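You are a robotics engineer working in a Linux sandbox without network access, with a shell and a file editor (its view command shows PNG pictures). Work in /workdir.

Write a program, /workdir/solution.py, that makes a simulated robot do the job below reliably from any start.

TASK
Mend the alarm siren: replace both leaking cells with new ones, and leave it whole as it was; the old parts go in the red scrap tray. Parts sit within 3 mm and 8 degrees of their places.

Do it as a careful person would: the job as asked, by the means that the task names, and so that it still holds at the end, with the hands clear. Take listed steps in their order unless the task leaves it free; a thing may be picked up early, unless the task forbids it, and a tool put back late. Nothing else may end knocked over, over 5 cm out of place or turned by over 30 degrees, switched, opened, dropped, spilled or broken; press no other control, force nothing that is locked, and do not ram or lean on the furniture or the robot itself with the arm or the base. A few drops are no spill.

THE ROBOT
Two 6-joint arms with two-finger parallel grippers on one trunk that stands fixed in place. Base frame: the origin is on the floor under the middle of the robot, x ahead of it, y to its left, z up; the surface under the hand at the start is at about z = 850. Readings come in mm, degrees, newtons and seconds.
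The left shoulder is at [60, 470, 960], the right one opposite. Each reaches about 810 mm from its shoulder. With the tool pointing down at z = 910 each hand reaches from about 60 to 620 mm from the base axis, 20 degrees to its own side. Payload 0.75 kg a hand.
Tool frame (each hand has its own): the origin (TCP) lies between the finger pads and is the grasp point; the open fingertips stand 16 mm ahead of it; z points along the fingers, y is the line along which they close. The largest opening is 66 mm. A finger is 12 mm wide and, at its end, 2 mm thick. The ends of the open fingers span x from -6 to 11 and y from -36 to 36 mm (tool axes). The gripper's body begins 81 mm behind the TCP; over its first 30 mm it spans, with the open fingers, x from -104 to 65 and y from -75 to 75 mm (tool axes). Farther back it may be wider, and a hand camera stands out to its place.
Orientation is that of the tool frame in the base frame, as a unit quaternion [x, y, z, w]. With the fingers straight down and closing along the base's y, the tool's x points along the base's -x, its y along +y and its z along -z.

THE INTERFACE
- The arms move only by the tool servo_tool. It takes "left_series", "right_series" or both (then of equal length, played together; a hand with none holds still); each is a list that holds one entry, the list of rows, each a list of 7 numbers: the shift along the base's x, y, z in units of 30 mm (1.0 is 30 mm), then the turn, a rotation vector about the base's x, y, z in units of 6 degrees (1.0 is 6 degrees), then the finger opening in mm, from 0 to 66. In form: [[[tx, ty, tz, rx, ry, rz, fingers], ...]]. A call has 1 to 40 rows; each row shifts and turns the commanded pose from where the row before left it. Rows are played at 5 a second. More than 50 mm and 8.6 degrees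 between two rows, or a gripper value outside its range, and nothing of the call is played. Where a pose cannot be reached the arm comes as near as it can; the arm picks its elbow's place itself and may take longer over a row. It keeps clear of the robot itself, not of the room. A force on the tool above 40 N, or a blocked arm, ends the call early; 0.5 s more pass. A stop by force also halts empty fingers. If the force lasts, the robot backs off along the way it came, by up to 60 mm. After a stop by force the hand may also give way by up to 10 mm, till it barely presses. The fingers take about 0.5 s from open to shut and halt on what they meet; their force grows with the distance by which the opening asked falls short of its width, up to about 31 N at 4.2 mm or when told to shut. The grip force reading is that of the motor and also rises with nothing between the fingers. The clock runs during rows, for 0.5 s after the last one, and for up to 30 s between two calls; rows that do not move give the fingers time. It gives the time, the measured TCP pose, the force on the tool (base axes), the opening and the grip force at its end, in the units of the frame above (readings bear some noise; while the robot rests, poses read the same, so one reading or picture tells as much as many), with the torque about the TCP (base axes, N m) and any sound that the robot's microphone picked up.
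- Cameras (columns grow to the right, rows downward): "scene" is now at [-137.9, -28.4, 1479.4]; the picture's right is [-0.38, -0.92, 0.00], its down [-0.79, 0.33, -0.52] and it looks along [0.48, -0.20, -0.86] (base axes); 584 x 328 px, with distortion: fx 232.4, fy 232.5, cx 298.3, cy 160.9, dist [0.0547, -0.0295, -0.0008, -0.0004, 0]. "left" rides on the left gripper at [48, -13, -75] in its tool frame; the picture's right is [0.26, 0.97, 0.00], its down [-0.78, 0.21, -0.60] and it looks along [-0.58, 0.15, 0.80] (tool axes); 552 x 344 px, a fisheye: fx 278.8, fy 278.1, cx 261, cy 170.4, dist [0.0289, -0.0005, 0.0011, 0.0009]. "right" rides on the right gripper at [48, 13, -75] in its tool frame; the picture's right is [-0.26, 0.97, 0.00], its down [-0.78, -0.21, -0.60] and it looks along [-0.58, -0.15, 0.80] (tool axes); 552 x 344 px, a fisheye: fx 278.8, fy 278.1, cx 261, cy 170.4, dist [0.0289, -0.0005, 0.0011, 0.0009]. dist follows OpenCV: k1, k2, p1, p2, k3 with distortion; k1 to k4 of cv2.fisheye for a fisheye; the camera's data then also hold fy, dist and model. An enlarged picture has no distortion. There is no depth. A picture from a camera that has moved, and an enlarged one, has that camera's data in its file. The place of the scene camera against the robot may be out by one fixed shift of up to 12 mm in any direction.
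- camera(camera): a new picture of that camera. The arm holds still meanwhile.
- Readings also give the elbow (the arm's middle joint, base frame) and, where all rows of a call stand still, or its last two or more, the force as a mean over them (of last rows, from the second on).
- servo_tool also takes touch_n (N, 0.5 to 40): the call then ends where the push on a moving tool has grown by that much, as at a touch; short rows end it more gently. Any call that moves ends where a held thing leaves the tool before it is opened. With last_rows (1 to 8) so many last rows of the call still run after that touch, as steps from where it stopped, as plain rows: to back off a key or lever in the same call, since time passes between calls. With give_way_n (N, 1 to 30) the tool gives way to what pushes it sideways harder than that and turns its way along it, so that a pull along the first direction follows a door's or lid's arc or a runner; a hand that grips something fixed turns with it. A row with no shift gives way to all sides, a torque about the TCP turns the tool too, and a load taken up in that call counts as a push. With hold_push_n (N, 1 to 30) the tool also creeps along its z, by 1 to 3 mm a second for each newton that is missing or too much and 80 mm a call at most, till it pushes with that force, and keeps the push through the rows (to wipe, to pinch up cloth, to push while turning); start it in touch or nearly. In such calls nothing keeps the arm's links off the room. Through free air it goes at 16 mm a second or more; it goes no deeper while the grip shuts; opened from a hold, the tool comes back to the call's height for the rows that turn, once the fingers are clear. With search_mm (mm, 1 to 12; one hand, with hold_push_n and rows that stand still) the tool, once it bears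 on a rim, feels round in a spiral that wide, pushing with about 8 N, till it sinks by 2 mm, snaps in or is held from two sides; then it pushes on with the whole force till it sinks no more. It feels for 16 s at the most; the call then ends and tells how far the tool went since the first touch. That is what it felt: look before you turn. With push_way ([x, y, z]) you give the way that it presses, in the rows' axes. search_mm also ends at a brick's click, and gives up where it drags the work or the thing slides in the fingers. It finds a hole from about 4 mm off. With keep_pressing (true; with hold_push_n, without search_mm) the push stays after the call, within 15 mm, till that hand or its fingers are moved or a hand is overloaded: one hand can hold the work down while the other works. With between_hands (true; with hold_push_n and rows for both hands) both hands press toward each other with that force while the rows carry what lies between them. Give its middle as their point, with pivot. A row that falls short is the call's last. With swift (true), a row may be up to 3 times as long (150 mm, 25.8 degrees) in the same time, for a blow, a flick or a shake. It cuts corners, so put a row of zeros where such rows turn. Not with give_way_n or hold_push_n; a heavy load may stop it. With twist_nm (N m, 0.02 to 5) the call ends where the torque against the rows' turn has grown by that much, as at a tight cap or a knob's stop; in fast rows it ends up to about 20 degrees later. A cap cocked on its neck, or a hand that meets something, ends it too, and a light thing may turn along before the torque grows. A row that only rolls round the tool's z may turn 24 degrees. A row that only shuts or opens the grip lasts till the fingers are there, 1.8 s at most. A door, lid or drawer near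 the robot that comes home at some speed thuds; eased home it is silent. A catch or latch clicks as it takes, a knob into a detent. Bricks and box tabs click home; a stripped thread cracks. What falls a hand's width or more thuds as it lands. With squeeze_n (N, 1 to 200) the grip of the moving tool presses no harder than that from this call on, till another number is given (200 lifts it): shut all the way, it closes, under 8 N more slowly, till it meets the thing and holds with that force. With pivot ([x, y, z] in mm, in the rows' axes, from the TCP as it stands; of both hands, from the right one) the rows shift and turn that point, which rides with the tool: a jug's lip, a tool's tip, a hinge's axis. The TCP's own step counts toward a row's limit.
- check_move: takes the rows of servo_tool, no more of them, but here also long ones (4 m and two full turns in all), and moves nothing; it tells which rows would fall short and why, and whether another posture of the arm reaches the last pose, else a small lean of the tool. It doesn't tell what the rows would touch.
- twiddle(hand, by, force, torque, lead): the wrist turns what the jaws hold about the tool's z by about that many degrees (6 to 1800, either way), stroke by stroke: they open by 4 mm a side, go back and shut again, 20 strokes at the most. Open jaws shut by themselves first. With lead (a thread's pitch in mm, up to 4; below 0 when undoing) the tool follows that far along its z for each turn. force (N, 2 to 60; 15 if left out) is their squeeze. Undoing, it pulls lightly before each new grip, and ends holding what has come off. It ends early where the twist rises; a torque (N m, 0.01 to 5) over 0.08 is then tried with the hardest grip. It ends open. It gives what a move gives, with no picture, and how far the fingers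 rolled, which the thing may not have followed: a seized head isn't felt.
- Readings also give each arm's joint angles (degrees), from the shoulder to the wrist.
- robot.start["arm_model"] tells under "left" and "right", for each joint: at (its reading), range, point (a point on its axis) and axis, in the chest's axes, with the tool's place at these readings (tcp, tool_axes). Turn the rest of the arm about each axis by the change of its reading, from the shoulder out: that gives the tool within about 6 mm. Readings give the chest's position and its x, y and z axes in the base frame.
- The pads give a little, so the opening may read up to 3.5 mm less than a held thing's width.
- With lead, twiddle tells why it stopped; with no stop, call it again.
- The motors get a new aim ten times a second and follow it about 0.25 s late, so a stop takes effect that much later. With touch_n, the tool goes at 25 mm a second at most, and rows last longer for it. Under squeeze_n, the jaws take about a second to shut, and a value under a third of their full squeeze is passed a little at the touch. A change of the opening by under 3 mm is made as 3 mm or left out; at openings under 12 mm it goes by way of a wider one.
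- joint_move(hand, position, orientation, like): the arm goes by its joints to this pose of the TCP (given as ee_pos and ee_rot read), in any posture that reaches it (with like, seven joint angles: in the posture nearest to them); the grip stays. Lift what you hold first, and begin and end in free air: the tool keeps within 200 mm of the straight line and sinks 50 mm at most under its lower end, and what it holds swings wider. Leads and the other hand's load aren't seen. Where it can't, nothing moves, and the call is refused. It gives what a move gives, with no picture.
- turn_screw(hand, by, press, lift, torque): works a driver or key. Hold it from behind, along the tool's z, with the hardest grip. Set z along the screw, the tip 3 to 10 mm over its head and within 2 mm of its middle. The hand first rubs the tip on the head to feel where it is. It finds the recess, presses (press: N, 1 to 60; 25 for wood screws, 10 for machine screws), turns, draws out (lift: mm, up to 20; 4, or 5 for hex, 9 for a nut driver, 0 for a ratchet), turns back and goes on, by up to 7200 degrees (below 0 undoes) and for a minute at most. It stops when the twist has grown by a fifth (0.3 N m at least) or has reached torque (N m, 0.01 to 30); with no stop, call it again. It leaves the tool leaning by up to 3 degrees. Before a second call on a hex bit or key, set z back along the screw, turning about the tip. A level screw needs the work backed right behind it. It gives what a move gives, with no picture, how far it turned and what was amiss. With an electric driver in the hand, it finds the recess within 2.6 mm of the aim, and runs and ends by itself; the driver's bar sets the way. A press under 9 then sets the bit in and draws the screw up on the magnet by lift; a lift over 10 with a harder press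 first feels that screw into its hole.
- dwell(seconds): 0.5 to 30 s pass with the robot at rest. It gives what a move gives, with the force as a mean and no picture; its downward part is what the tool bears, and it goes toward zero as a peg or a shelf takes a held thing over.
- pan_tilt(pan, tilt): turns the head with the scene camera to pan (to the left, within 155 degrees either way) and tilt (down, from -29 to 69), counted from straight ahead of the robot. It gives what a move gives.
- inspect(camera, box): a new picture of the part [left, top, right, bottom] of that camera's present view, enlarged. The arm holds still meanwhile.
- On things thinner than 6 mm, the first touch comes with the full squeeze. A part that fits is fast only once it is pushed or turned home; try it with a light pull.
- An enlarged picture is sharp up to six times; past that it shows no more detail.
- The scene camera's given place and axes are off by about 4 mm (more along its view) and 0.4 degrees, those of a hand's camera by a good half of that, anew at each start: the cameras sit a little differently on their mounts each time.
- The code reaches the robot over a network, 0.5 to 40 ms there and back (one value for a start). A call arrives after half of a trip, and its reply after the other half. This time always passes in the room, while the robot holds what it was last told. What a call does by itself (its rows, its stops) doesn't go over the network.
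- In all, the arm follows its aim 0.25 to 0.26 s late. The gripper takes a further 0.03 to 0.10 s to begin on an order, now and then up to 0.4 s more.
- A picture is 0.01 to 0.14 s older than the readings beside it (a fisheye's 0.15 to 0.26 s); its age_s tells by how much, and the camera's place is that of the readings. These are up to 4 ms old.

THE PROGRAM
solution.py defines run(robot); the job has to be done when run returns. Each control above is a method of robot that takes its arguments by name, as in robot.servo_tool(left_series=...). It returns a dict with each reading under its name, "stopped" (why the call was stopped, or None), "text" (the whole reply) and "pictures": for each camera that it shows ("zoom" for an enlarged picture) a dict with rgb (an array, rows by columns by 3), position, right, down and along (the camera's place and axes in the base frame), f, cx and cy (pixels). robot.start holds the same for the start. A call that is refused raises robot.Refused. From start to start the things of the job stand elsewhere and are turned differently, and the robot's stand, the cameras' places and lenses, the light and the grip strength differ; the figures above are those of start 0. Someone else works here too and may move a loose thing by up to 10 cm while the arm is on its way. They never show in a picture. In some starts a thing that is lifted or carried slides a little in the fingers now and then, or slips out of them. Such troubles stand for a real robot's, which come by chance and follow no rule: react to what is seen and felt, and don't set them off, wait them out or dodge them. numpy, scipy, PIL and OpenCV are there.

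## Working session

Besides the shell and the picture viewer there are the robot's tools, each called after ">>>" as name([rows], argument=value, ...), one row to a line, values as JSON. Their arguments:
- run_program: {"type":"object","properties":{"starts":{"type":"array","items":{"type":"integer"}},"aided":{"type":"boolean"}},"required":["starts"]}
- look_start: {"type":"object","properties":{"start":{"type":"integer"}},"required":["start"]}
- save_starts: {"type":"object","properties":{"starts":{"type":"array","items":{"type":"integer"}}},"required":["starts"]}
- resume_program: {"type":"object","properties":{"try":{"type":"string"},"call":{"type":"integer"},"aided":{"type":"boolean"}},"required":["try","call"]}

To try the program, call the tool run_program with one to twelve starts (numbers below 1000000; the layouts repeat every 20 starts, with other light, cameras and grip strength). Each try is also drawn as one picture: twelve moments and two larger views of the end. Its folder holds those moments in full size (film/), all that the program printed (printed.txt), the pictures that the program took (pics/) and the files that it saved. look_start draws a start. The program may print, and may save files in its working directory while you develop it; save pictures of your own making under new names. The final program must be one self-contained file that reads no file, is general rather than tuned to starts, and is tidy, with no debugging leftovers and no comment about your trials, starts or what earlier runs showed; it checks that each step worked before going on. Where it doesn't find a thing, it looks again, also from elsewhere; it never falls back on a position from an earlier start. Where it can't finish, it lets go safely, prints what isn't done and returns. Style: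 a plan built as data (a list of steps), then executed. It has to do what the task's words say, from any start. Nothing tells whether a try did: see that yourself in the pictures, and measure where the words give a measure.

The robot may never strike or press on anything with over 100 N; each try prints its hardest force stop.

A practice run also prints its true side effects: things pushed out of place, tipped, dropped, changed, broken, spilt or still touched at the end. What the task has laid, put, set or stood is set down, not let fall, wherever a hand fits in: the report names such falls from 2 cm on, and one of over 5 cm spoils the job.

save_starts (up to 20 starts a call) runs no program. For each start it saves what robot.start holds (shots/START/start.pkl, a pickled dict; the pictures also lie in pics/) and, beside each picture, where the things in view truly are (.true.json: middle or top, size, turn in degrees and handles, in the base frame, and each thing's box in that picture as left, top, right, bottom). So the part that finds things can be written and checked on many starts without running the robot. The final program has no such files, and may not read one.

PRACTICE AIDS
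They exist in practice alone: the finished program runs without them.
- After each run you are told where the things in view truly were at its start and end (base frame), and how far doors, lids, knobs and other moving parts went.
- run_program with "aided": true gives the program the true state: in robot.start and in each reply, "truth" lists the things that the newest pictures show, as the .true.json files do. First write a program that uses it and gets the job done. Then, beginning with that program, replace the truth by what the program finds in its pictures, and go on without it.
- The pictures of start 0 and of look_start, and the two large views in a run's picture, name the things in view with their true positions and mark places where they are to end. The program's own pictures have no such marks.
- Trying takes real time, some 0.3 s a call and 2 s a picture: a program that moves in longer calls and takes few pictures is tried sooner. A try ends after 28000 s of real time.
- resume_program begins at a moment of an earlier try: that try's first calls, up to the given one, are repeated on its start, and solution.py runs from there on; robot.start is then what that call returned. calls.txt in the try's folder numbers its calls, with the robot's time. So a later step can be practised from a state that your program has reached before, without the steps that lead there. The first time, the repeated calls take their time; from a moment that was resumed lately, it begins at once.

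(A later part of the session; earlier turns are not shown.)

```bash
cd /workdir && wc -l src/*.py && cat src/p1_vision.py
```

```text
  103 src/dev.py
  436 src/p1_vision.py
  216 src/p2_hand.py
  541 src/p3_job.py
   81 src/x1.py
 1377 total
"""Mend the alarm siren: cover off, leaking cells into the tray, new cells in, cover on.

Lengths are in mm, angles in degrees, forces in newtons; poses are 4 x 4 matrices.
The siren's frame has its origin under the middle of the case, x toward the
mounting tab and z up. The cover shares that frame while it is on. A cell's
frame lies in its middle, with x toward its red end.
"""
import copy
import itertools
from collections import namedtuple

import cv2
import numpy as np
from scipy.spatial.transform import Rotation


class Trouble(Exception):
    """A step did not go as it should; it is begun again with a fresh look."""


# ---------------------------------------------------------------- geometry

def frame(axes=np.eye(3), origin=(0, 0, 0)):
    pose = np.eye(4)
    pose[:3, :3], pose[:3, 3] = axes, origin
    return pose


def shift(x=0, y=0, z=0):
    return frame(origin=(x, y, z))


def spin(vector):
    return Rotation.from_rotvec(vector, degrees=True).as_matrix()


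def turn(x=0, y=0, z=0):
    return frame(spin((x, y, z)))


def inverse(pose):
    return frame(pose[:3, :3].T, -pose[:3, :3].T @ pose[:3, 3])


def apply(pose, points):
    return np.asarray(points, float) @ pose[:3, :3].T + pose[:3, 3]


def squared(columns):
    """The rotation matrix nearest to three roughly square axes."""
    u, _, v = np.linalg.svd(np.transpose(columns))
    return u @ v


def difference(a, b):
    """The shift and the rotation vector that take pose b to pose a."""
    rotation = Rotation.from_matrix(a[:3, :3] @ b[:3, :3].T)
    return np.r_[a[:3, 3] - b[:3, 3], rotation.as_rotvec(degrees=True)]


def displaced(pose, by):
    return frame(spin(by[3:]) @ pose[:3, :3], pose[:3, 3] + by[:3])


def apart(a, b):
    """Distance and angle between two poses."""
    return np.linalg.norm(difference(a, b).reshape(2, 3), axis=1)


def heading(pose):
    return np.degrees(np.arctan2(pose[1, 0], pose[0, 0]))


def between(a, b, share):
    """A tool pose on the way from a to b; the wrist rolls through the middle of its range."""
    roll = np.array([0, 0, 0, 0, 0, heading(b) % 360 - heading(a) % 360])
    return displaced(displaced(a, difference(displaced(b, -roll), a) * share), roll * share)


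def levelled(pose):
    return shift(*pose[:3, 3]) @ turn(z=heading(pose))


def unpitched(pose, point):
    """A pose turned about one of its points until its x axis is level."""
    roll = np.degrees(np.arctan2(pose[2, 1], pose[2, 2]))
    return levelled(pose @ shift(*point)) @ turn(x=roll) @ inverse(shift(*point))


def corners(bounds, margin=0):
    ends = np.reshape(bounds, (3, 2)) + (-margin, margin)
    return np.array(np.meshgrid(*ends)).reshape(3, -1).T


# ---------------------------------------------------------------- pictures

LIGHT, DARK, YELLOW, RED, GREEN, BLUE, UNBLUE, BROWN = range(8)


def balanced(rgb):
    """A picture without its colour cast, which the blue of the board gives away."""
    casts = -np.diff(np.log(rgb + 12)) - (-0.40, -0.35)
    board = (abs(casts) < 0.12).all(-1)
    warm, lime = np.median(casts[board], 0) if board.mean() > 0.02 else (0, 0)
    return rgb * np.exp([-warm, 0, lime], dtype=np.float32)


def contrasts(rgb):
    """Per colour name, a measure that is higher inside a patch of that colour than around it."""
    r, g, b = np.moveaxis(np.log(rgb + 12), -1, 0)
    light = (r + g + b) / 3
    return np.stack([light, -light, np.minimum(r, g) - b, r - np.maximum(g, b),
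                     g - np.maximum(r, b), b - r, r - b, -np.hypot(r - g - 0.27, g - b - 0.32)], -1)


def colour_masks(rgb):
    """Per colour name, which pixels have it; lightness is judged against the blue board."""
    r, g, b = np.moveaxis(np.log(rgb + 12), -1, 0)
    light, warm, lime = (r + g + b) / 3, r - g, g - b
    blue = (b - r > 0.4) & (lime < -0.08)
    board = np.percentile(light[blue], 70) if blue.mean() > 0.01 else np.median(light)
    grey = (abs(warm) < 0.16) & (abs(lime) < 0.18)
    return [grey & (light > min(board + 0.15, 5.4)),
            ~blue & (light < board - 0.15) & (abs(warm) < 0.25) & (abs(lime) < 0.3),
            (lime > 0.5) & (warm > -0.1) & (warm < 0.45),
            (warm > 0.45) & (lime < 0.4),
            (warm < -0.12) & (lime > 0.03),
            blue, ~blue,
            (warm > 0.08) & (warm < 0.42) & (lime > 0.12) & (lime < 0.5)]


class View:
    """An enlarged picture and the pose of its camera."""

    def __init__(self, picture):
        self.focal, self.centre = picture["f"], np.array([picture["cx"], picture["cy"]])
        axes = squared([picture["right"], picture["down"], picture["along"]])
        self.pose = frame(axes, picture["position"])
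        self.rgb = balanced(cv2.GaussianBlur(picture["rgb"].astype(np.float32), (0, 0), 0.8))
        self.masks = colour_masks(self.rgb)
        self.clear = (self.rgb.max(-1) > 1).astype(np.float32)
        self.clear = cv2.erode(self.clear, np.ones((7, 7)), borderValue=0)

    def project(self, pose, points):
        seen = apply(inverse(self.pose) @ pose, points)
        return seen[..., :2] / np.maximum(seen[..., 2:], 1) * self.focal + self.centre

    def hide(self, pose, points):
        """Leave out the part of the picture that a convex body covers."""
        hull = cv2.convexHull(np.round(self.project(pose, points)).astype(np.int32))
        cv2.fillConvexPoly(self.clear, hull, 0)

    def eye(self, pose):
        return apply(inverse(pose), self.pose[:3, 3])


def sample(image, pixels):
    pixels = np.atleast_3d(pixels.T).T.astype(np.float32)
    return cv2.remap(image, pixels[..., 0], pixels[..., 1], cv2.INTER_LINEAR)


# ---------------------------------------------------------------- edge models
# An edge point is a row: place (3), tangent (3), outward direction (3), colour inside it.

def line(a, b, outward, colour, trim=0.8, step=1.5):
    a, b = np.array(a, float), np.array(b, float)
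    length = np.linalg.norm(b - a)
    along = np.linspace(trim, length - trim, max(2, int((length - 2 * trim) / step) + 1))
    tangent = (b - a) / length
    return np.array([[*(a + s * tangent), *tangent, *outward, colour] for s in along])


def rectangle(x0, x1, y0, y1, z, colour, **spacing):
    return np.vstack([line((x0, y0, z), (x1, y0, z), (0, -1, 0), colour, **spacing),
                      line((x0, y1, z), (x1, y1, z), (0, 1, 0), colour, **spacing),
                      line((x0, y0, z), (x0, y1, z), (-1, 0, 0), colour, **spacing),
                      line((x1, y0, z), (x1, y1, z), (1, 0, 0), colour, **spacing)])


def circle(x, y, z, radius, colour):
    angles = np.linspace(0, 2 * np.pi, 16, endpoint=False)
    return np.array([[x + radius * c, y + radius * s, z, -s, c, 0, c, s, 0, colour]
                     for c, s in zip(np.cos(angles), np.sin(angles))])


def silhouette(bounds, eye, colour, **spacing):
    """The edges of a box at which a face that is seen meets one that is not."""
    ends, axes, edges = np.reshape(bounds, (3, 2)).astype(float), np.eye(3), []
    for i, j, k in ((0, 1, 2), (1, 2, 0), (2, 0, 1)):
        for side_i, side_j in ((-1, -1), (-1, 1), (1, -1), (1, 1)):
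            outward = side_i * axes[i] + side_j * axes[j]
            a = np.where(outward > 0, ends[:, 1], ends[:, 0])
            b = np.where(axes[k] > 0, ends[:, 1], a)
            if side_i * (eye - a)[i] * side_j * (eye - a)[j] < 0 and b[k] - a[k] > 2.5:
                edges.append(line(a, b, outward, colour, **spacing))
    return np.vstack(edges)


def unhidden(edges, eye, boxes):
    points = edges[:, :3]
    rays = np.where(abs(eye - points) < 1e-6, 1e-6, eye - points)
    keep = np.ones(len(edges), bool)
    for bounds in boxes:
        low, high = np.reshape(bounds, (3, 2)).T
        a, b = (low + 0.3 - points) / rays, (high - 0.3 - points) / rays
        near, far = np.minimum(a, b).max(1), np.maximum(a, b).min(1)
        keep &= (near >= far) | (far <= 0)
    return edges[keep]


def match_edges(view, pose, edges, reach, width=3):
    """Where each model point's edge is in the picture, sought along its normal."""
    points, rows = edges[:, :3], np.arange(len(edges))
    pixels = view.project(pose, points)
    tangent = view.project(pose, points + 0.1 * edges[:, 3:6]) - pixels
    outward = view.project(pose, points + 0.1 * edges[:, 6:9]) - pixels
    normal = tangent[:, ::-1] * (1, -1) / (np.linalg.norm(tangent, axis=1)[:, None] + 1e-9)
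    normal *= np.where((normal * outward).sum(1) < 0, -1, 1)[:, None]
    offsets = np.arange(-reach - width - 1, reach + width + 2)
    ladder = pixels[:, None] + offsets[:, None] * normal[:, None]
    colours = sample(view.rgb, ladder)
    profile = contrasts(colours)[rows, :, edges[:, 9].astype(int)]
    middle = np.arange(width, len(offsets) - width)
    steps = sum(profile[:, middle - k] - profile[:, middle + k] for k in range(1, width + 1))
    steps *= (sample(view.clear, ladder)[:, middle] > 0.99) / width
    peaks = (steps[:, 1:-1] >= steps[:, :-2]) & (steps[:, 1:-1] > steps[:, 2:])
    merit = peaks * steps[:, 1:-1] * np.exp(-0.5 * (offsets[middle[1:-1]] / reach) ** 2)
    at = merit.argmax(1) + width + 1
    outside = colours[rows, at + width][:, None]
    swing = colours[rows, at - width][:, None] - outside
    across = colours[rows[:, None], at[:, None] + np.arange(1 - width, width)] - outside
    share = np.clip((across * swing).sum(-1) / ((swing ** 2).sum(-1) + 1e-6), 0, 1)
    found = pixels + (offsets[at] - width + 0.5 + share.sum(1))[:, None] * normal
    visible = sample(view.clear, pixels[:, None])[:, 0] > 0.99
    matched = visible & (steps[rows, at - width] > 0.12) & (merit.max(1) > 0)
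    return found, normal, matched, visible


# A fitted pose, and the share of the visible edge points that agree with it.
Fit = namedtuple("Fit", "pose agreement")


def fit(view, guess, model, spread, reaches):
    """Fit an edge model to a picture; spread is how far the pose may stray from the guess."""
    prior, change = np.diag(1 / np.square(spread, dtype=float)), np.zeros(6)

    def posed(by):
        return guess @ frame(spin(by[3:]), by[:3])

    def misses(by):
        return ((view.project(posed(by), edges[:, :3]) - found) * normal).sum(1)

    for reach in reaches:
        edges = model(view.eye(posed(change)))
        found, normal, matched, visible = match_edges(view, posed(change), edges, reach)
        for k in range(6):
            miss = misses(change)
            slope = np.stack([(misses(change + d) - miss) * 1e3 for d in np.eye(6) / 1e3], 1)
            scale = max(0.5 * reach * 0.7 ** k, 0.6)
            weighted = slope.T * matched / (1 + (miss / scale) ** 2) ** 2 / (2 * scale) ** 2
            change -= np.linalg.solve(weighted @ slope + prior, weighted @ miss + prior @ change)
    agreeing = matched & (abs(misses(change)) < 1.5)
    return Fit(posed(change), agreeing.sum() / max(visible.sum(), 0.35 * len(edges)))


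def likeness(view, pose, shape):
    """How well the picture's colours agree with a shape at a pose, from -1 to 1."""
    score = 0
    for colour, weight, points in shape.patches:
        signs = (2.0 * view.masks[colour] - 1).astype(np.float32) * view.clear
        score += weight * sample(signs, view.project(pose, points)[:, None]).mean()
    return score / sum(abs(weight) for _, weight, _ in shape.patches)


def search(view, shape, middle, span, swing=180, count=1, cell=2.0):
    """The places around a level pose where a shape's colours show best, with their scores."""
    rim = int(max(np.linalg.norm(p[:, :2], axis=1).max() for _, _, p in shape.patches) / cell) + 1
    nx, ny = (int(s / cell) for s in span)
    x, y = np.meshgrid(np.arange(-nx - rim, nx + rim + 1), np.arange(-ny - rim, ny + rim + 1))
    plans = []
    for colour, weight, points in shape.patches:
        signs = (2.0 * view.masks[colour] - 1).astype(np.float32) * view.clear
        plane = np.stack([x * cell, y * cell, np.full(x.shape, points[0, 2])], -1)
        plan = sample(cv2.blur(signs, (3, 3)), view.project(middle, plane))
        plans.append(cv2.blur(plan, (2, 2)) * np.float32(weight / len(points)))
    angles = np.arange(-swing, swing + 1, 5)
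    scores = np.zeros((len(angles), 2 * ny + 1, 2 * nx + 1), np.float32)
    for score, angle in zip(scores, angles):
        for plan, (_, _, points) in zip(plans, shape.patches):
            for i, j in np.round(apply(turn(z=angle), points)[:, :2] / cell).astype(int) + rim:
                score += plan[j:j + 2 * ny + 1, i:i + 2 * nx + 1]
    scores /= sum(abs(weight) for _, weight, _ in shape.patches)
    places = []
    for _ in range(count):
        k, j, i = np.unravel_index(scores.argmax(), scores.shape)
        pose = middle @ shift((i - nx) * cell, (j - ny) * cell) @ turn(z=angles[k])
        places.append((scores[k, j, i], pose))
        near = apply(inverse(pose) @ middle, np.stack([x, y, 0 * x], -1) * cell)[rim:-rim, rim:-rim]
        scores[:, (abs(near[..., :2]) < 1.5 * np.array(shape.bounds[1:4:2])).all(-1)] = -1
    return places


# ---------------------------------------------------------------- the things

# A kind of thing: its box, its origin's height when it lies on the board, its patches of
# colour, its edges as a function of the eye's place, and how it is taken.
Shape = namedtuple("Shape", "name bounds rest patches edges grip", defaults=[None])
# The fingertips' place, the opening to come with, the gap when held, the room it needs.
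Grip = namedtuple("Grip", "tips opening width room")


def patch(colour, weight, xs, ys, z):
    return colour, weight, np.array([(x, y, z) for x in xs for y in ys], float)


def cover_edges(eye):
    edges = np.vstack([rectangle(-60, -28, -20, 20, 34, LIGHT),
                       rectangle(28, 60, -9, 9, 34, YELLOW)])
    return unhidden(edges, eye, [(-23, 23, -14, 14, 34, 46)])


def base_edges(eye):
    walls = [(-65, 65, -29, -26, 0, 12), (-65, 65, 26, 29, 0, 12), (-65, 65, -29, 29, 0, 2),
             (-65, -62, -29, 29, 0, 12), (62, 65, -29, 29, 0, 12)]
    block, relay = (-95, -65, -14, 14, 0, 24), (-51.7, -34.3, -18, -2.2, 5.75, 18.2)
    rim = np.vstack([silhouette((-65, 65, -29, 29, 0, 12), eye, UNBLUE, step=2.7),
                     silhouette((65, 89, -13, 13, 0, 3), eye, UNBLUE),
                     silhouette(block, eye, UNBLUE)])
    joins = (abs(abs(rim[:, 0]) - 67) < 5) & (abs(rim[:, 1]) < 16)
    edges = [rim[~joins], circle(79, 0, 3, 3.3, BLUE), silhouette(relay, eye, YELLOW)]
    for y, mark in ((-14, -9.7), (14, 10.3)):
        edges += [rectangle(-19.6, -12.7, y - 1.05, y + 1.05, 5.75, LIGHT),
                  rectangle(49.3, 56.7, mark - 0.9, mark + 0.9, 5.75, LIGHT),
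                  rectangle(52.1, 53.9, mark - 3.7, mark + 3.7, 5.75, LIGHT)]
        walls.append((-11, 47, y - 7, y + 7, 6, 24))
    return unhidden(np.vstack(edges), eye, walls + [block, relay])


def tray_edges(eye):
    """The tray's rim, but for a side whose sloping wall shows below it."""
    rim = rectangle(-50, 50, -65, 65, 22, RED, trim=10, step=2.5)
    return rim[((eye - rim[:, :3]) * rim[:, 6:9]).sum(1) < 0.4 * eye[2]]


def cell_edges(colour, radius, minus=-25, band=14, plus=24):
    def edges(eye):
        facing = np.arctan2(eye[2], eye[1])
        half = np.arccos(radius / max(np.hypot(eye[1], eye[2]), radius + 1))
        parts = []
        for angle in (facing - half, facing + half):
            outward = np.array([0, np.cos(angle), np.sin(angle)])
            for a, b, inside in ((minus, band, colour), (band, plus, RED)):
                parts.append(line(radius * outward + (a, 0, 0), radius * outward + (b, 0, 0),
                                  outward, inside, step=1.2))
        for x, way, inside in ((minus, -1, colour), (band, -1, RED), (plus, 1, RED)):
            far_side = x != band and way * (eye[0] - x) > 0
            for angle in facing + np.pi * far_side + np.linspace(-1, 1, 13):
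                c, s = np.cos(angle), np.sin(angle)
                outward = (0, c, s) if far_side else (way, 0, 0)
                parts.append([[x, radius * c, radius * s, 0, -s, c, *outward, inside]])
        return np.vstack(parts)
    return edges


def cell_shape(name, colour, radius):
    return Shape(name, (-25, 25, -7, 7, -7, 7), 7,
                 [patch(colour, 3, range(-21, 12, 4), (-4, 0, 4), 3),
                  patch(RED, 1.5, (17, 21), (-3, 3), 3),
                  patch(colour, -0.7, range(-20, 21, 10), (-12, 12), 3),
                  patch(colour, -0.3, (-31,), (-3, 3), 3)],
                 cell_edges(colour, radius), Grip((0, 0, -3.5), 24, 13, (35, 24)))


COVER = Shape("cover", (-65, 65, -29, 29, 12, 46), -12,
              [patch(YELLOW, 2, range(32, 57, 6), (-6, 0, 6), 34),
               patch(LIGHT, 1, (-57, -44, -31), (-17, -8, 8, 17), 34),
               patch(DARK, 1, range(-55, 56, 22), (-24.5, 24.5), 34),
               patch(DARK, 0.7, (32, 44, 56), (-14, 14), 34),
               patch(DARK, 0.3, (-15, 0, 15), (-10, 10), 34)],
              cover_edges, Grip((-5, 0, 17), 66, 57, (72, 46)))
BASE = Shape("open siren", (-95, 89, -29, 29, 0, 24), 0,
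             [patch(YELLOW, 2, (-48, -43, -38), (-15, -10, -5), 18),
              patch(UNBLUE, 1, (72, 85), (-9, -3, 3, 9), 3),
              patch(GREEN, 0.5, (-57, -26, 58), (-20, 0, 20), 6),
              patch(DARK, 0.7, (-90, -80, -70), (-9, 0, 9), 22),
              patch(UNBLUE, 1, range(-60, 61, 20), (-26, 26), 10),
              patch(BLUE, 0.7, (-85, 80), (-26, 26), 0)], base_edges)
TRAY = Shape("tray", (-50, 50, -65, 65, 0, 22), 0,
             [patch(RED, 2, range(-44, 45, 22), range(-58, 59, 29), 18),
              patch(RED, -1, (-58, 58), range(-50, 51, 25), 18),
              patch(RED, -1, range(-40, 41, 20), (-74, 74), 18)], tray_edges)
BOARD = Shape("kit board", (-260, 260, -95, 95, -8, 0), 0,
              [patch(BLUE, 2, range(-245, 246, 35), (-82, -40, 0, 40, 82), 0),
               patch(BLUE, -1, range(-240, 241, 40), (-110, 110), 0),
               patch(BLUE, -0.5, (-275, 275), range(-80, 81, 40), 0)],
              lambda eye: silhouette((-260, 260, -95, 95, -8, 0), eye, BLUE, step=6))
OLD_CELL = cell_shape("leaking cell", BROWN, 7.3)
NEW_CELL = cell_shape("new cell", GREEN, 7.1)


def refine(view, shape, guess, doubt, flat=False):
    """Fit a thing from a guess that is good to about doubt mm; flat keeps height and tilt."""
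    spread = doubt * np.array([1, 1, 1, 0.5, 0.5, 0.5])
    if flat:
        spread[2:5] = 0.01
    if shape is OLD_CELL or shape is NEW_CELL:
        spread[3] = 0.01
    widest = np.clip(1.3 * doubt * view.focal / np.linalg.norm(view.eye(guess)), 5, 26)
    return fit(view, guess, shape.edges, spread, np.geomspace(widest, 3, 5).round().astype(int))


def refine_tumbled(view, shape, guess):
    """Fit a loose thing, which after a fall may lie tipped and on top of others."""
    face = shift(z=shape.patches[0][2][0, 2])
    eye = view.eye(guess @ face)
    tilts = [(0, 0), (0, 18), (0, -18)] + [(25, 0), (-25, 0)] * (shape is COVER)
    fits = []
    for height, tilt in itertools.product((0, 14, -12, 28), tilts):
        moved = shift(*eye * height / eye[2]) @ turn(*tilt)
        fits.append(refine(view, shape, guess @ face @ moved @ inverse(face), 13))
        if fits[-1].agreement > 0.85:
            break
    return max(fits, key=lambda found: found.agreement)


def sight(view, shape, expected, span=0, doubt=5, flat=False, least=0.6):
    """The pose of a thing that is expected at a place; with span, it is sought that far around."""
    if span:
        expected, doubt = search(view, shape, levelled(expected), (span, span), 20)[0][1], 13
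    if span and shape.grip:
        found = refine_tumbled(view, shape, expected)
    else:
        found = refine(view, shape, expected, doubt, flat)
    if found.agreement < least:
        raise Trouble(f"the {shape.name} is not where it was")
    return found.pose
```

```bash
cd /workdir && cat src/p2_hand.py
```

```text
# ---------------------------------------------------------------- the hands

JOINTS = [0, 1, 3, 4, 5, 6]
FRICTION = np.array([0.3, 0.65, 0.4, 0.12, 0.08, 0.25])    # a joint trails its aim by this
LEAST_STEP = np.array([0.05, 0.06, 0.06, 0.15, 0.15, 0.3])
STIFFNESS = np.array([50, 190, 250, 35, 70, 15])           # N m per radian
JOINT_MARGIN = np.array([5, 5, 30, 5, 5, 5])
TIP = 16                                                   # the fingertips, ahead of the TCP
HAND_BOX = [100, 0, 420, 320]


def finger_edges(opening):
    edges = []
    for side in (-1, 1):
        y = side * opening / 2
        edges += [line((-5, y, TIP), (5, y, TIP), (0, -side, 1), DARK, 0.6, 0.6),
                  line((-5, y, TIP), (-9, y + side * 1.13, TIP - 12), (-1, -side, 0), DARK, 0.6),
                  line((5, y + side * 1.73, TIP), (7.4, y + side * 7.1, TIP - 12),
                       (1, side, 1), DARK, 0.6)]
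    return np.vstack(edges)


def finger_hull(opening, side):
    return [(x * (5.5 + widening * back), side * (opening / 2 + y + slope * back), TIP + 0.6 - back)
            for back in (0, 65) for x in (-1, 1)
            for y, slope, widening in ((-0.4, 0.094, 0.34), (2.3, 0.45, 0.21))]


def tool_at(tips, lean, flip=0):
    """The tool's pose in a thing's frame: fingertips at a point, closing across its length.

    The hand leans away from its camera, which then looks down from above.
    """
    return shift(*tips) @ turn(z=flip) @ turn(y=180 + lean) @ shift(z=-TIP)


class Chain:
    """The kinematics of one arm."""

    def __init__(self, start, side):
        model = start["arm_model"][side]
        self.home, self.points, self.axes, self.limits = (
            np.array(model[key], float)[JOINTS] for key in ("at", "point", "axis", "range"))
        self.axes /= np.linalg.norm(self.axes, axis=1, keepdims=True)
        self.chest = shift(*start["chest position"])
        self.tool = frame(squared(model["tool_axes"]), model["tcp"])
        self.shoulder = apply(self.chest, self.points[1])

    def forward(self, angles):
        """The tool's pose and its rates of change with each joint."""
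        pose, axes, points = self.chest, [], []
        for rotation, axis, point in zip(spin(self.axes * (angles - self.home)[:, None]),
                                         self.axes, self.points):
            axes.append(pose[:3, :3] @ axis)
            points.append(apply(pose, point))
            pose = pose @ frame(rotation, point - rotation @ point)
        pose = pose @ self.tool
        return pose, np.hstack([np.radians(np.cross(axes, pose[:3, 3] - points)), axes]).T

    def solve(self, goal, angles):
        for _ in range(20):
            pose, rates = self.forward(angles)
            miss = difference(goal, pose)
            if abs(miss).max() < 1e-3:
                return angles
            step = np.linalg.solve(rates.T @ rates + 1e-3 * np.eye(6), rates.T @ miss)
            angles = angles + step * min(1, 20 / abs(step).max())
        return None

    def reaches(self, goal):
        roll = (heading(goal) % 360 - heading(self.tool) % 360) * self.axes[-1, 2]
        angles = self.solve(goal, self.home + (0, 0, 0, 0, 0, roll))
        low, high = self.limits.T
        return angles is not None and all((low + JOINT_MARGIN < angles)
                                          & (angles < high - JOINT_MARGIN))


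class Hand:
    """One arm with its gripper and camera.

    The soft joints trail their aims, so each aim is set ahead by the friction and by a sag
    that is learnt on the way. The pose read from the motors is off too; it is corrected
    whenever the camera sees a thing of known place.
    """

    def __init__(self, robot, side):
        self.robot, self.side, self.chain = robot, side, Chain(robot.start, side)
        self.note(robot.start)
        self.sent, self.aim, self.sag = self.read, self.angles, np.zeros(6)
        self.error, self.mount = np.zeros(6), None
        self.opening, self.width, self.heard = 66, 0, ""
        self.load, self.load_pose = None, None

    def note(self, reply):
        axes = Rotation.from_quat(reply[self.side + "_ee_rot"]).as_matrix()
        self.read = frame(axes, reply[self.side + "_ee_pos"])
        self.gap = reply[self.side + "_finger_gap"]
        angles = np.array(reply[self.side + "_joint angles"])[JOINTS]
        refined = self.chain.solve(self.read, angles)
        self.angles = angles if refined is None else refined

    @property
    def pose(self):
        return displaced(self.read, self.error)

    @property
    def held(self):
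        return self.pose @ self.load_pose

    def reaches(self, goal):
        return self.chain.reaches(displaced(goal, -self.error))

    def play(self, aims, rest=2):
        """Send the joints through a list of aims and let them come to rest."""
        rows = []
        for aim in aims:
            pose = self.chain.forward(aim)[0]
            count = int(max(apart(pose, self.sent) / (48, 8.4))) + 1
            step = difference(pose, self.sent) / np.repeat((30, 6), 3) / count
            rows += [[*step, self.opening]] * count
            self.sent = pose
        rows += [[0] * 6 + [self.opening]] * rest
        for first in range(0, len(rows), 40):
            reply = self.robot.servo_tool(**{self.side + "_series": [rows[first:first + 40]]})
            self.note(reply)
            self.heard += " ".join(row for row in reply["text"].splitlines() if "heard" in row)
            if reply["stopped"]:
                self.sent, self.aim = self.read, self.angles
                raise Trouble(f"the {self.side} arm was stopped: {reply['stopped']}")
        if self.load and self.gap < self.width - 3:
            raise Trouble(f"the {self.load.name} slipped out of the {self.side} hand")

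    def move(self, goal, pace=25, push=None):
        """Go straight to a pose; with push, bear up or down there with about that force."""
        goal = displaced(goal, -self.error)
        count = int(max(apart(between(self.read, goal, 0.5), self.read) * 2 / (pace, 7))) + 1
        angles = reached = before = self.angles
        sense, aim, aims = np.zeros(6), self.aim, []
        for share in np.arange(1, count + 1) / count:
            angles = self.chain.solve(between(self.read, goal, share), angles)
            if angles is None:
                raise Trouble(f"the {self.side} arm cannot reach that far")
            going = abs(angles - reached) > LEAST_STEP
            sense = np.where(going, np.sign(angles - reached), sense)
            reached = np.where(going, angles, reached)
            aim = np.where(going, angles + self.sag + sense * FRICTION, aim)
            aims.append(aim)
        self.aim = aim
        if push is None:
            self.play(aims)
            rate = np.where(abs(self.angles - before) > 3, 1, 0.5) * abs(sense)
            self.sag += rate * (aim - self.angles - sense * FRICTION - self.sag)
        else:
            torques = np.degrees(self.chain.forward(angles)[1][2]) * push / 1000
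            self.play(np.array(aims) + np.degrees(torques / STIFFNESS))

    def travel(self, goal, leg=70):
        """Move through free air in legs, which keeps the hand near the straight line."""
        start = self.pose
        count = int(apart(start, goal)[0] / leg) + 1
        for share in np.arange(1, count + 1) / count:
            self.move(between(start, goal, share))

    def settle(self, goal, within=1.0):
        """Move to a pose in free air and correct until the hand is that near."""
        for _ in range(6):
            miss = difference(goal, self.pose)
            if np.linalg.norm(miss * (1, 1, 0.5, 0.6, 0.6, 0.6)) < within:
                break
            self.move(goal)

    def rise(self, height):
        """Go straight up until the TCP is at least that high."""
        if self.pose[2, 3] < height - 3:
            self.move(shift(z=height - self.pose[2, 3]) @ self.pose, pace=12)

    def open(self, opening):
        self.opening, self.load = opening, None
        self.play([], rest=3)

    def shut(self, width, name):
        self.open(0)
        self.width = self.gap
        if abs(self.gap - width) > 3.5:
            raise Trouble(f"the {self.side} hand did not get hold of the {name}")

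    def look(self):
        view = View(self.robot.inspect(camera=self.side, box=HAND_BOX)["pictures"]["zoom"])
        if self.mount is not None:
            view.pose = self.pose @ self.mount
            for side in (-1, 1):
                view.hide(self.pose, finger_hull(self.gap, side))
        return view

    def calibrate(self):
        """Find the camera's true place on the gripper from where it sees the fingertips."""
        mounts = []
        for opening in (56, 40, 24, 48, 32, 64):
            self.open(opening)
            view, edges = self.look(), finger_edges(self.gap)
            tool, agreement = fit(view, self.read, lambda eye: edges, (4, 4, 4, 0.01, 0.01, 0.01),
                                  (26, 18, 12, 8, 5, 3))
            mount = inverse(tool) @ view.pose
            if agreement > 0.6:
                for other in mounts:
                    if apart(mount, other)[0] < 0.8:
                        self.mount = displaced(other, difference(mount, other) / 2)
                        return
                mounts.append(mount)
        raise Trouble(f"the {self.side} camera does not show the fingertips clearly")

    def anchor(self, seen, known):
        """Correct the hand's pose so that a thing just seen comes to lie where it is known."""
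        self.error = difference(known @ inverse(seen) @ self.pose, self.read)
```

```bash
cd /workdir && sed -n 1,330p src/p3_job.py
```

```text
# ---------------------------------------------------------------- the bench

TABLE = 850
SLOTS = {"rear": shift(18, 14, 17), "front": shift(18, -14, 17)}
TRAY_FLOOR = 4


def within(pose, other, bounds, margin=0):
    """Whether a pose's origin lies over a box in another frame."""
    x, y, _ = apply(inverse(other), pose[:3, 3])
    return (bounds[0] - margin < x < bounds[1] + margin
            and bounds[2] - margin < y < bounds[3] + margin)


class Bench:
    """Where the things are, as the cameras show them."""

    def __init__(self, robot):
        self.robot = robot
        self.board = self.box = self.view = None
        self.tray = self.cover = self.siren = None
        self.open, self.old, self.new = False, [], []

    def find_board(self):
        """Turn the head until the blue board is in view, and choose the part to enlarge."""
        for pan in (0, 35, -35, 70, -70):
            self.robot.pan_tilt(pan=pan, tilt=55)
            view = View(self.robot.camera(camera="scene")["pictures"]["scene"])
            ahead = turn(z=pan) @ shift(380, 0, TABLE + 8) @ turn(z=-90)
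            score, board = search(view, BOARD, ahead, (300, 200), 85, cell=5)[0]
            if score > 0.3:
                pixels = view.project(board, corners(BOARD.bounds, 45))
                size = view.rgb.shape[1::-1]
                box = np.clip([pixels.min(0), pixels.max(0)], 0, size)
                self.board, self.box = board, [int(value) for value in box.flat]
                return
        raise Trouble("the kit board is not in sight")

    def look(self):
        self.view = View(self.robot.inspect(camera="scene", box=self.box)["pictures"]["zoom"])
        return self.view

    def survey(self):
        """Forget the loose things and take stock with the head camera."""
        self.tray, self.cover, self.open, self.old, self.new = None, None, False, [], []
        guess = search(self.look(), BOARD, self.board, (50, 50), 10, cell=4)[0][1]
        board, agreement = fit(self.view, guess, BOARD.edges, (10, 10, 10, 0.01, 0.01, 3),
                               (18, 12, 8, 5, 3))
        if agreement < 0.4:
            self.board = None
            raise Trouble("the kit board is not clearly seen")
        self.board = board
        self.recognise(copy.deepcopy(self.view))

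    def find(self, view, shape, height, count=1):
        """The things of a shape that lie level at about that height, best first."""
        for score, guess in search(view, shape, self.board @ shift(z=height), (270, 135),
                                   count=count):
            if shape is OLD_CELL and self.tray is not None and self.in_tray(guess):
                if score > 0.6:     # the red tray swallows the edges of the red end
                    yield guess
            elif score > 0.4:
                pose, agreement = refine(view, shape, guess, 5, flat=True)
                if agreement > 0.6:
                    yield pose

    def find_tumbled(self, view, shape, height, least):
        """The thing of a shape that a close picture shows best, however it lies, or None."""
        guesses = search(view, shape, self.board @ shift(z=height), (270, 135), count=5)
        fits = [refine_tumbled(view, shape, guess) for score, guess in guesses if score > 0.2]
        best = max(fits, key=lambda found: found.agreement, default=None)
        return best.pose if best and best.agreement > least else None

    def recognise(self, view):
        """Add the things in a picture to those already found."""
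        if self.tray is None:
            self.tray = next(self.find(view, TRAY, 0), None)
        if self.cover is None:
            self.recognise_siren(view)
        for shape, cells in ((OLD_CELL, self.old), (NEW_CELL, self.new)):
            seated = [self.siren @ slot for slot in SLOTS.values()
                      if self.open and likeness(view, self.siren @ slot, shape) > 0.35]
            for pose in seated + list(self.find(view, shape, 11, count=5)):
                if len(cells) < 2 and all(apart(pose, other)[0] > 12 for other in cells):
                    cells.append(pose)
                    view.hide(pose, corners(shape.bounds))

    def recognise_siren(self, view):
        parked = next(self.find(view, COVER, COVER.rest), None)
        raised = next(self.find(view, COVER, 0), None)
        if parked is None or raised is None:
            return
        view.hide(parked, corners(COVER.bounds, 3))
        base = next(self.find(view, BASE, 0), None)
        rim = [parked @ shift(x, y) for x in range(-60, 61, 20) for y in (-29, 29)]
        self.open = base is not None and not any(within(p, base, BASE.bounds, 5) for p in rim)
        self.cover = parked if self.open else raised
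        if base is not None:
            self.siren = base

    def recognise_tumbled(self, view, shape):
        """Seek one missing thing in a picture from a hand."""
        if shape is COVER:
            self.cover = self.find_tumbled(view, COVER, 0, 0.8)
        elif shape is TRAY:
            self.tray = next(self.find(view, TRAY, 0), None)
        else:
            cells = self.old if shape is OLD_CELL else self.new
            for cell in cells:
                view.hide(cell, corners(shape.bounds))
            cell = self.find_tumbled(view, shape, 16, 0.55)
            if cell is not None and all(apart(cell, other)[0] > 9 for other in cells):
                cells.append(cell)

    def in_tray(self, cell):
        return within(cell, self.tray, TRAY.bounds, -5)

    def slot_of(self, cell):
        for name, slot in SLOTS.items():
            if self.open and all(apart(cell, self.siren @ slot) < (6, 12)):
                return name
        return None

    def tray_places(self, cell):
        """Poses for a cell on the tray's floor, away from any cell that lies there."""
        others = [other for other in self.old if self.in_tray(other)]
        spots = [self.tray @ shift(0, y, TRAY_FLOOR + OLD_CELL.rest) for y in (25, -25)]
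        spot = max(spots, key=lambda p: sum(apart(p, other)[0] for other in others))
        places = [spot @ turn(z=angle + flip) for angle in (0, 30, -30) for flip in (0, 180)]
        return sorted(places, key=lambda place: apart(place, cell)[1])

    def free_places(self, shape, near, moving):
        """Bare places on the board with room for a thing and the fingers, best first.

        They lie close to the pose near and are turned as little from it as may be.
        The thing at the pose moving does not count as being in the way.
        """
        grid = np.stack(np.meshgrid(np.arange(-260, 261, 2), np.arange(-94, 95, 2), [0]), -1)
        grid, view = grid[:, :, 0], copy.deepcopy(self.view)
        taken = np.zeros(grid.shape[:2], np.uint8)
        things = [(BASE, self.siren), (COVER, self.cover), (TRAY, self.tray)]
        for thing, pose in things + [(OLD_CELL, cell) for cell in self.old + self.new]:
            view.hide(pose, corners(thing.bounds, 4))
            if pose is not moving:
                local = apply(inverse(pose) @ self.board, grid)[..., :2]
                taken |= ((local > thing.bounds[0:4:2]) & (local < thing.bounds[1:4:2])).all(-1)
        stain = sample(view.clear * ~view.masks[BLUE], view.project(self.board, grid)) > 0.5
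        stain &= (abs(grid[..., :2]) < (250, 84)).all(-1)
        taken |= cv2.morphologyEx(stain.astype(np.uint8), cv2.MORPH_OPEN, np.ones((2, 2)))
        around = np.stack(np.meshgrid(*[np.arange(-84, 85, 2)] * 2, [0]), -1)[:, :, 0]
        inner = (abs(grid[..., :2] - (0, 4)) < (220, 75)).all(-1)
        near, places = inverse(self.board) @ near, []
        for swing in range(-150, 181, 30):
            rotation = turn(z=heading(near) + swing)
            room = (abs(apply(inverse(rotation), around)[..., :2]) < shape.grip.room).all(-1)
            spots = grid[inner & (cv2.dilate(taken, room.astype(np.uint8)) == 0)]
            while len(spots):
                x, y, _ = spots[np.linalg.norm(spots - near[:3, 3], axis=1).argmin()]
                place = shift(x, y, shape.rest) @ rotation
                places.append((apart(place, near) @ (1, 2), self.board @ place))
                spots = spots[np.hypot(spots[:, 0] - x, spots[:, 1] - y) > 40]
        return [place for _, place in sorted(places, key=lambda item: item[0])]


# ---------------------------------------------------------------- the job

CARRY = 40          # the underside of a carried thing, above the board
BLOCK = (-76, 0, 7)
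BODY = (-104, 65, -75, 75, -160, -81)
LEANS = (0, 28)     # beyond these the gripper's body comes too near the bench
RESTS = {"left": (-320, 200), "right": (130, 240)}      # along the board and above it
LOOKOUTS = {"left": (-160, -90, -230), "right": (0, 90, -70)}


class Job:
    def __init__(self, robot):
        self.bench = Bench(robot)
        self.left, self.right = self.hands = Hand(robot, "left"), Hand(robot, "right")
        self.latched, self.fitted, self.rounds = True, set(), 0

    # What is done

    def cameras_are_known(self):
        return all(hand.mount is not None for hand in self.hands)

    def cover_is_off(self):
        return self.bench.open or self.siren_is_closed()

    def cells_are_scrapped(self, count):
        return sum(map(self.bench.in_tray, self.bench.old)) >= count

    def cell_is_fitted(self, slot):
        return slot in self.fitted

    def siren_is_closed(self):
        return self.latched and len(self.fitted) == len(SLOTS)

    # The steps

    def calibrate_cameras(self):
        for hand in self.hands:
            if hand.mount is None:
                x = -160 if hand is self.left else 90
                hand.move(self.aloft(hand, x, 160, 30 * (self.rounds % 3)))
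                hand.calibrate()

    def take_cover_off(self):
        bench = self.bench
        fast = all(apart(bench.cover, bench.siren) < 3.5)
        places = bench.free_places(COVER, bench.siren, bench.cover)
        hand, hold, place = self.choose(COVER, bench.cover, places, fast)
        self.pick(hand, COVER, bench.cover, hold, fast)
        self.carry(hand, place)
        self.lay(hand, place)

    def scrap_cell(self, _count):
        """Bring a leaking cell to the tray, or to where the other hand can take it on."""
        bench = self.bench
        cell = min((cell for cell in bench.old if not bench.in_tray(cell)),
                   key=lambda cell: bench.slot_of(cell) is not None)
        middle = shift(0, 0, TABLE) @ turn(z=heading(bench.board))
        places = bench.tray_places(cell) + bench.free_places(OLD_CELL, middle, cell)
        fast = bench.slot_of(cell) is not None
        hand, hold, place = self.choose(OLD_CELL, cell, places, fast)
        self.pick(hand, OLD_CELL, cell, hold, fast)
        self.carry(hand, place)
        if bench.in_tray(place):
            view = hand.look()
            view.hide(hand.held, corners(OLD_CELL.bounds, 4))
            hand.anchor(sight(view, TRAY, bench.tray, span=30), bench.tray)
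        self.lay(hand, place)

    def fit_cell(self, slot):
        """Press a new cell into a slot, or lay it where a hand can take it to do so."""
        bench = self.bench
        seat = bench.siren @ SLOTS[slot]
        cell = min((cell for cell in bench.new if bench.slot_of(cell) not in self.fitted),
                   key=lambda cell: apart(cell, seat)[0])
        fast = bench.slot_of(cell) is not None
        places = [seat] + bench.free_places(NEW_CELL, seat, cell)
        hand, hold, place = self.choose(NEW_CELL, cell, places, fast)
        self.pick(hand, NEW_CELL, cell, hold, fast)
        if place is not seat:
            self.carry(hand, place)
            self.lay(hand, place)
            return
        self.carry(hand, seat, back=18)
        self.align(hand, BASE, bench.siren, span=30)
        hand.settle(shift(z=20) @ self.placing(hand, seat))
        self.align(hand, BASE, bench.siren)
        self.press_home(hand, seat, 16, 20)
        self.fitted.add(slot)

    def put_cover_on(self):
        """Press the cover on. It hides the siren from the hand, which so takes its aim first."""
        bench = self.bench
        places = [bench.siren] + bench.free_places(COVER, bench.siren, bench.cover)
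        hand, hold, place = self.choose(COVER, bench.cover, places, False)
        if place is bench.siren:
            hand.opening = COVER.grip.opening
            self.approach_known(hand, BASE, bench.siren, bench.siren @ hold)
        self.pick(hand, COVER, bench.cover, hold, False)
        if place is not bench.siren:
            self.carry(hand, place)
            self.lay(hand, place)
            return
        self.carry(hand, bench.siren)
        self.gauge(hand)
        view = bench.look()
        view.hide(hand.held, corners(COVER.bounds, 3))
        if apart(sight(view, BASE, bench.siren, flat=True, least=0.45), bench.siren)[0] > 2.5:
            raise Trouble("the siren has moved")
        self.press_home(hand, bench.siren, 16, COVER.grip.opening)
        self.latched = True

    # Handling

    def allows(self, hand, tool):
        """Whether a hand can work at a pose and stay short of the leaflet beside the board."""
        body = apply(inverse(self.bench.board) @ tool, corners(BODY))
        return (body[:, 0].max() < BOARD.bounds[1]
                and hand.reaches(tool) and hand.reaches(shift(z=70) @ tool))

    def aloft(self, hand, x, z, y=0):
        """A pose in the air over the board, nearer to the robot if the arm needs that."""
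        for nearer in range(0, 201, 40):
            pose = self.bench.board @ tool_at((x, y - nearer, z), 20, 180 * (hand is self.left))
            if hand.reaches(pose):
                return pose
        raise Trouble(f"the {hand.side} arm cannot reach the board")

    def roles(self):
        """The hand on the side of the siren's block, which holds it, and the one that pulls."""
        return self.hands if heading(self.bench.siren) < 0 else self.hands[::-1]

    def choose(self, shape, pose, places, fast):
        """A hand and its hold on a thing that also serve for the first place possible."""
        options = [(hand, tool_at(shape.grip.tips, lean, flip), lean)
                   for hand in self.hands for lean in (20, 8) for flip in (0, 180)]
        if fast:
            options = [(self.roles()[1], tool_at(shape.grip.tips, 20), 20)]
        pose = unpitched(pose, shape.grip.tips)
        options = [(hand, hold, lean) for hand, hold, lean in options
                   if self.allows(hand, pose @ hold)]
        for place in places:
            def stretch(option):
                hand, hold, lean = option
                wrists = [apply(end @ hold, (0, 0, -100)) for end in (pose, place)]
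                return -lean, np.linalg.norm(wrists - hand.chain.shoulder, axis=1).max()
            for hand, hold, _ in sorted(options, key=stretch):
                if self.allows(hand, place @ hold):
                    return hand, hold, place
        raise Trouble(f"no hand can bring the {shape.name} to its place")

    def gauge(self, hand):
        """Look; measure how the hand holds its load, and blank that out of the picture."""
        view = hand.look()
        if hand.load:
            held = sight(view, hand.load, hand.held, doubt=8, least=0.4)
            hand.load_pose = inverse(hand.pose) @ held
            view.hide(hand.held, corners(hand.load.bounds, 1))
        return view

    def align(self, hand, shape, known, span=0):
        hand.anchor(sight(self.gauge(hand), shape, known, span), known)

    def hover(self, hand, pose, hold):
        """Go to where the hand's camera shows a thing: over its middle, or as near as it gets."""
```

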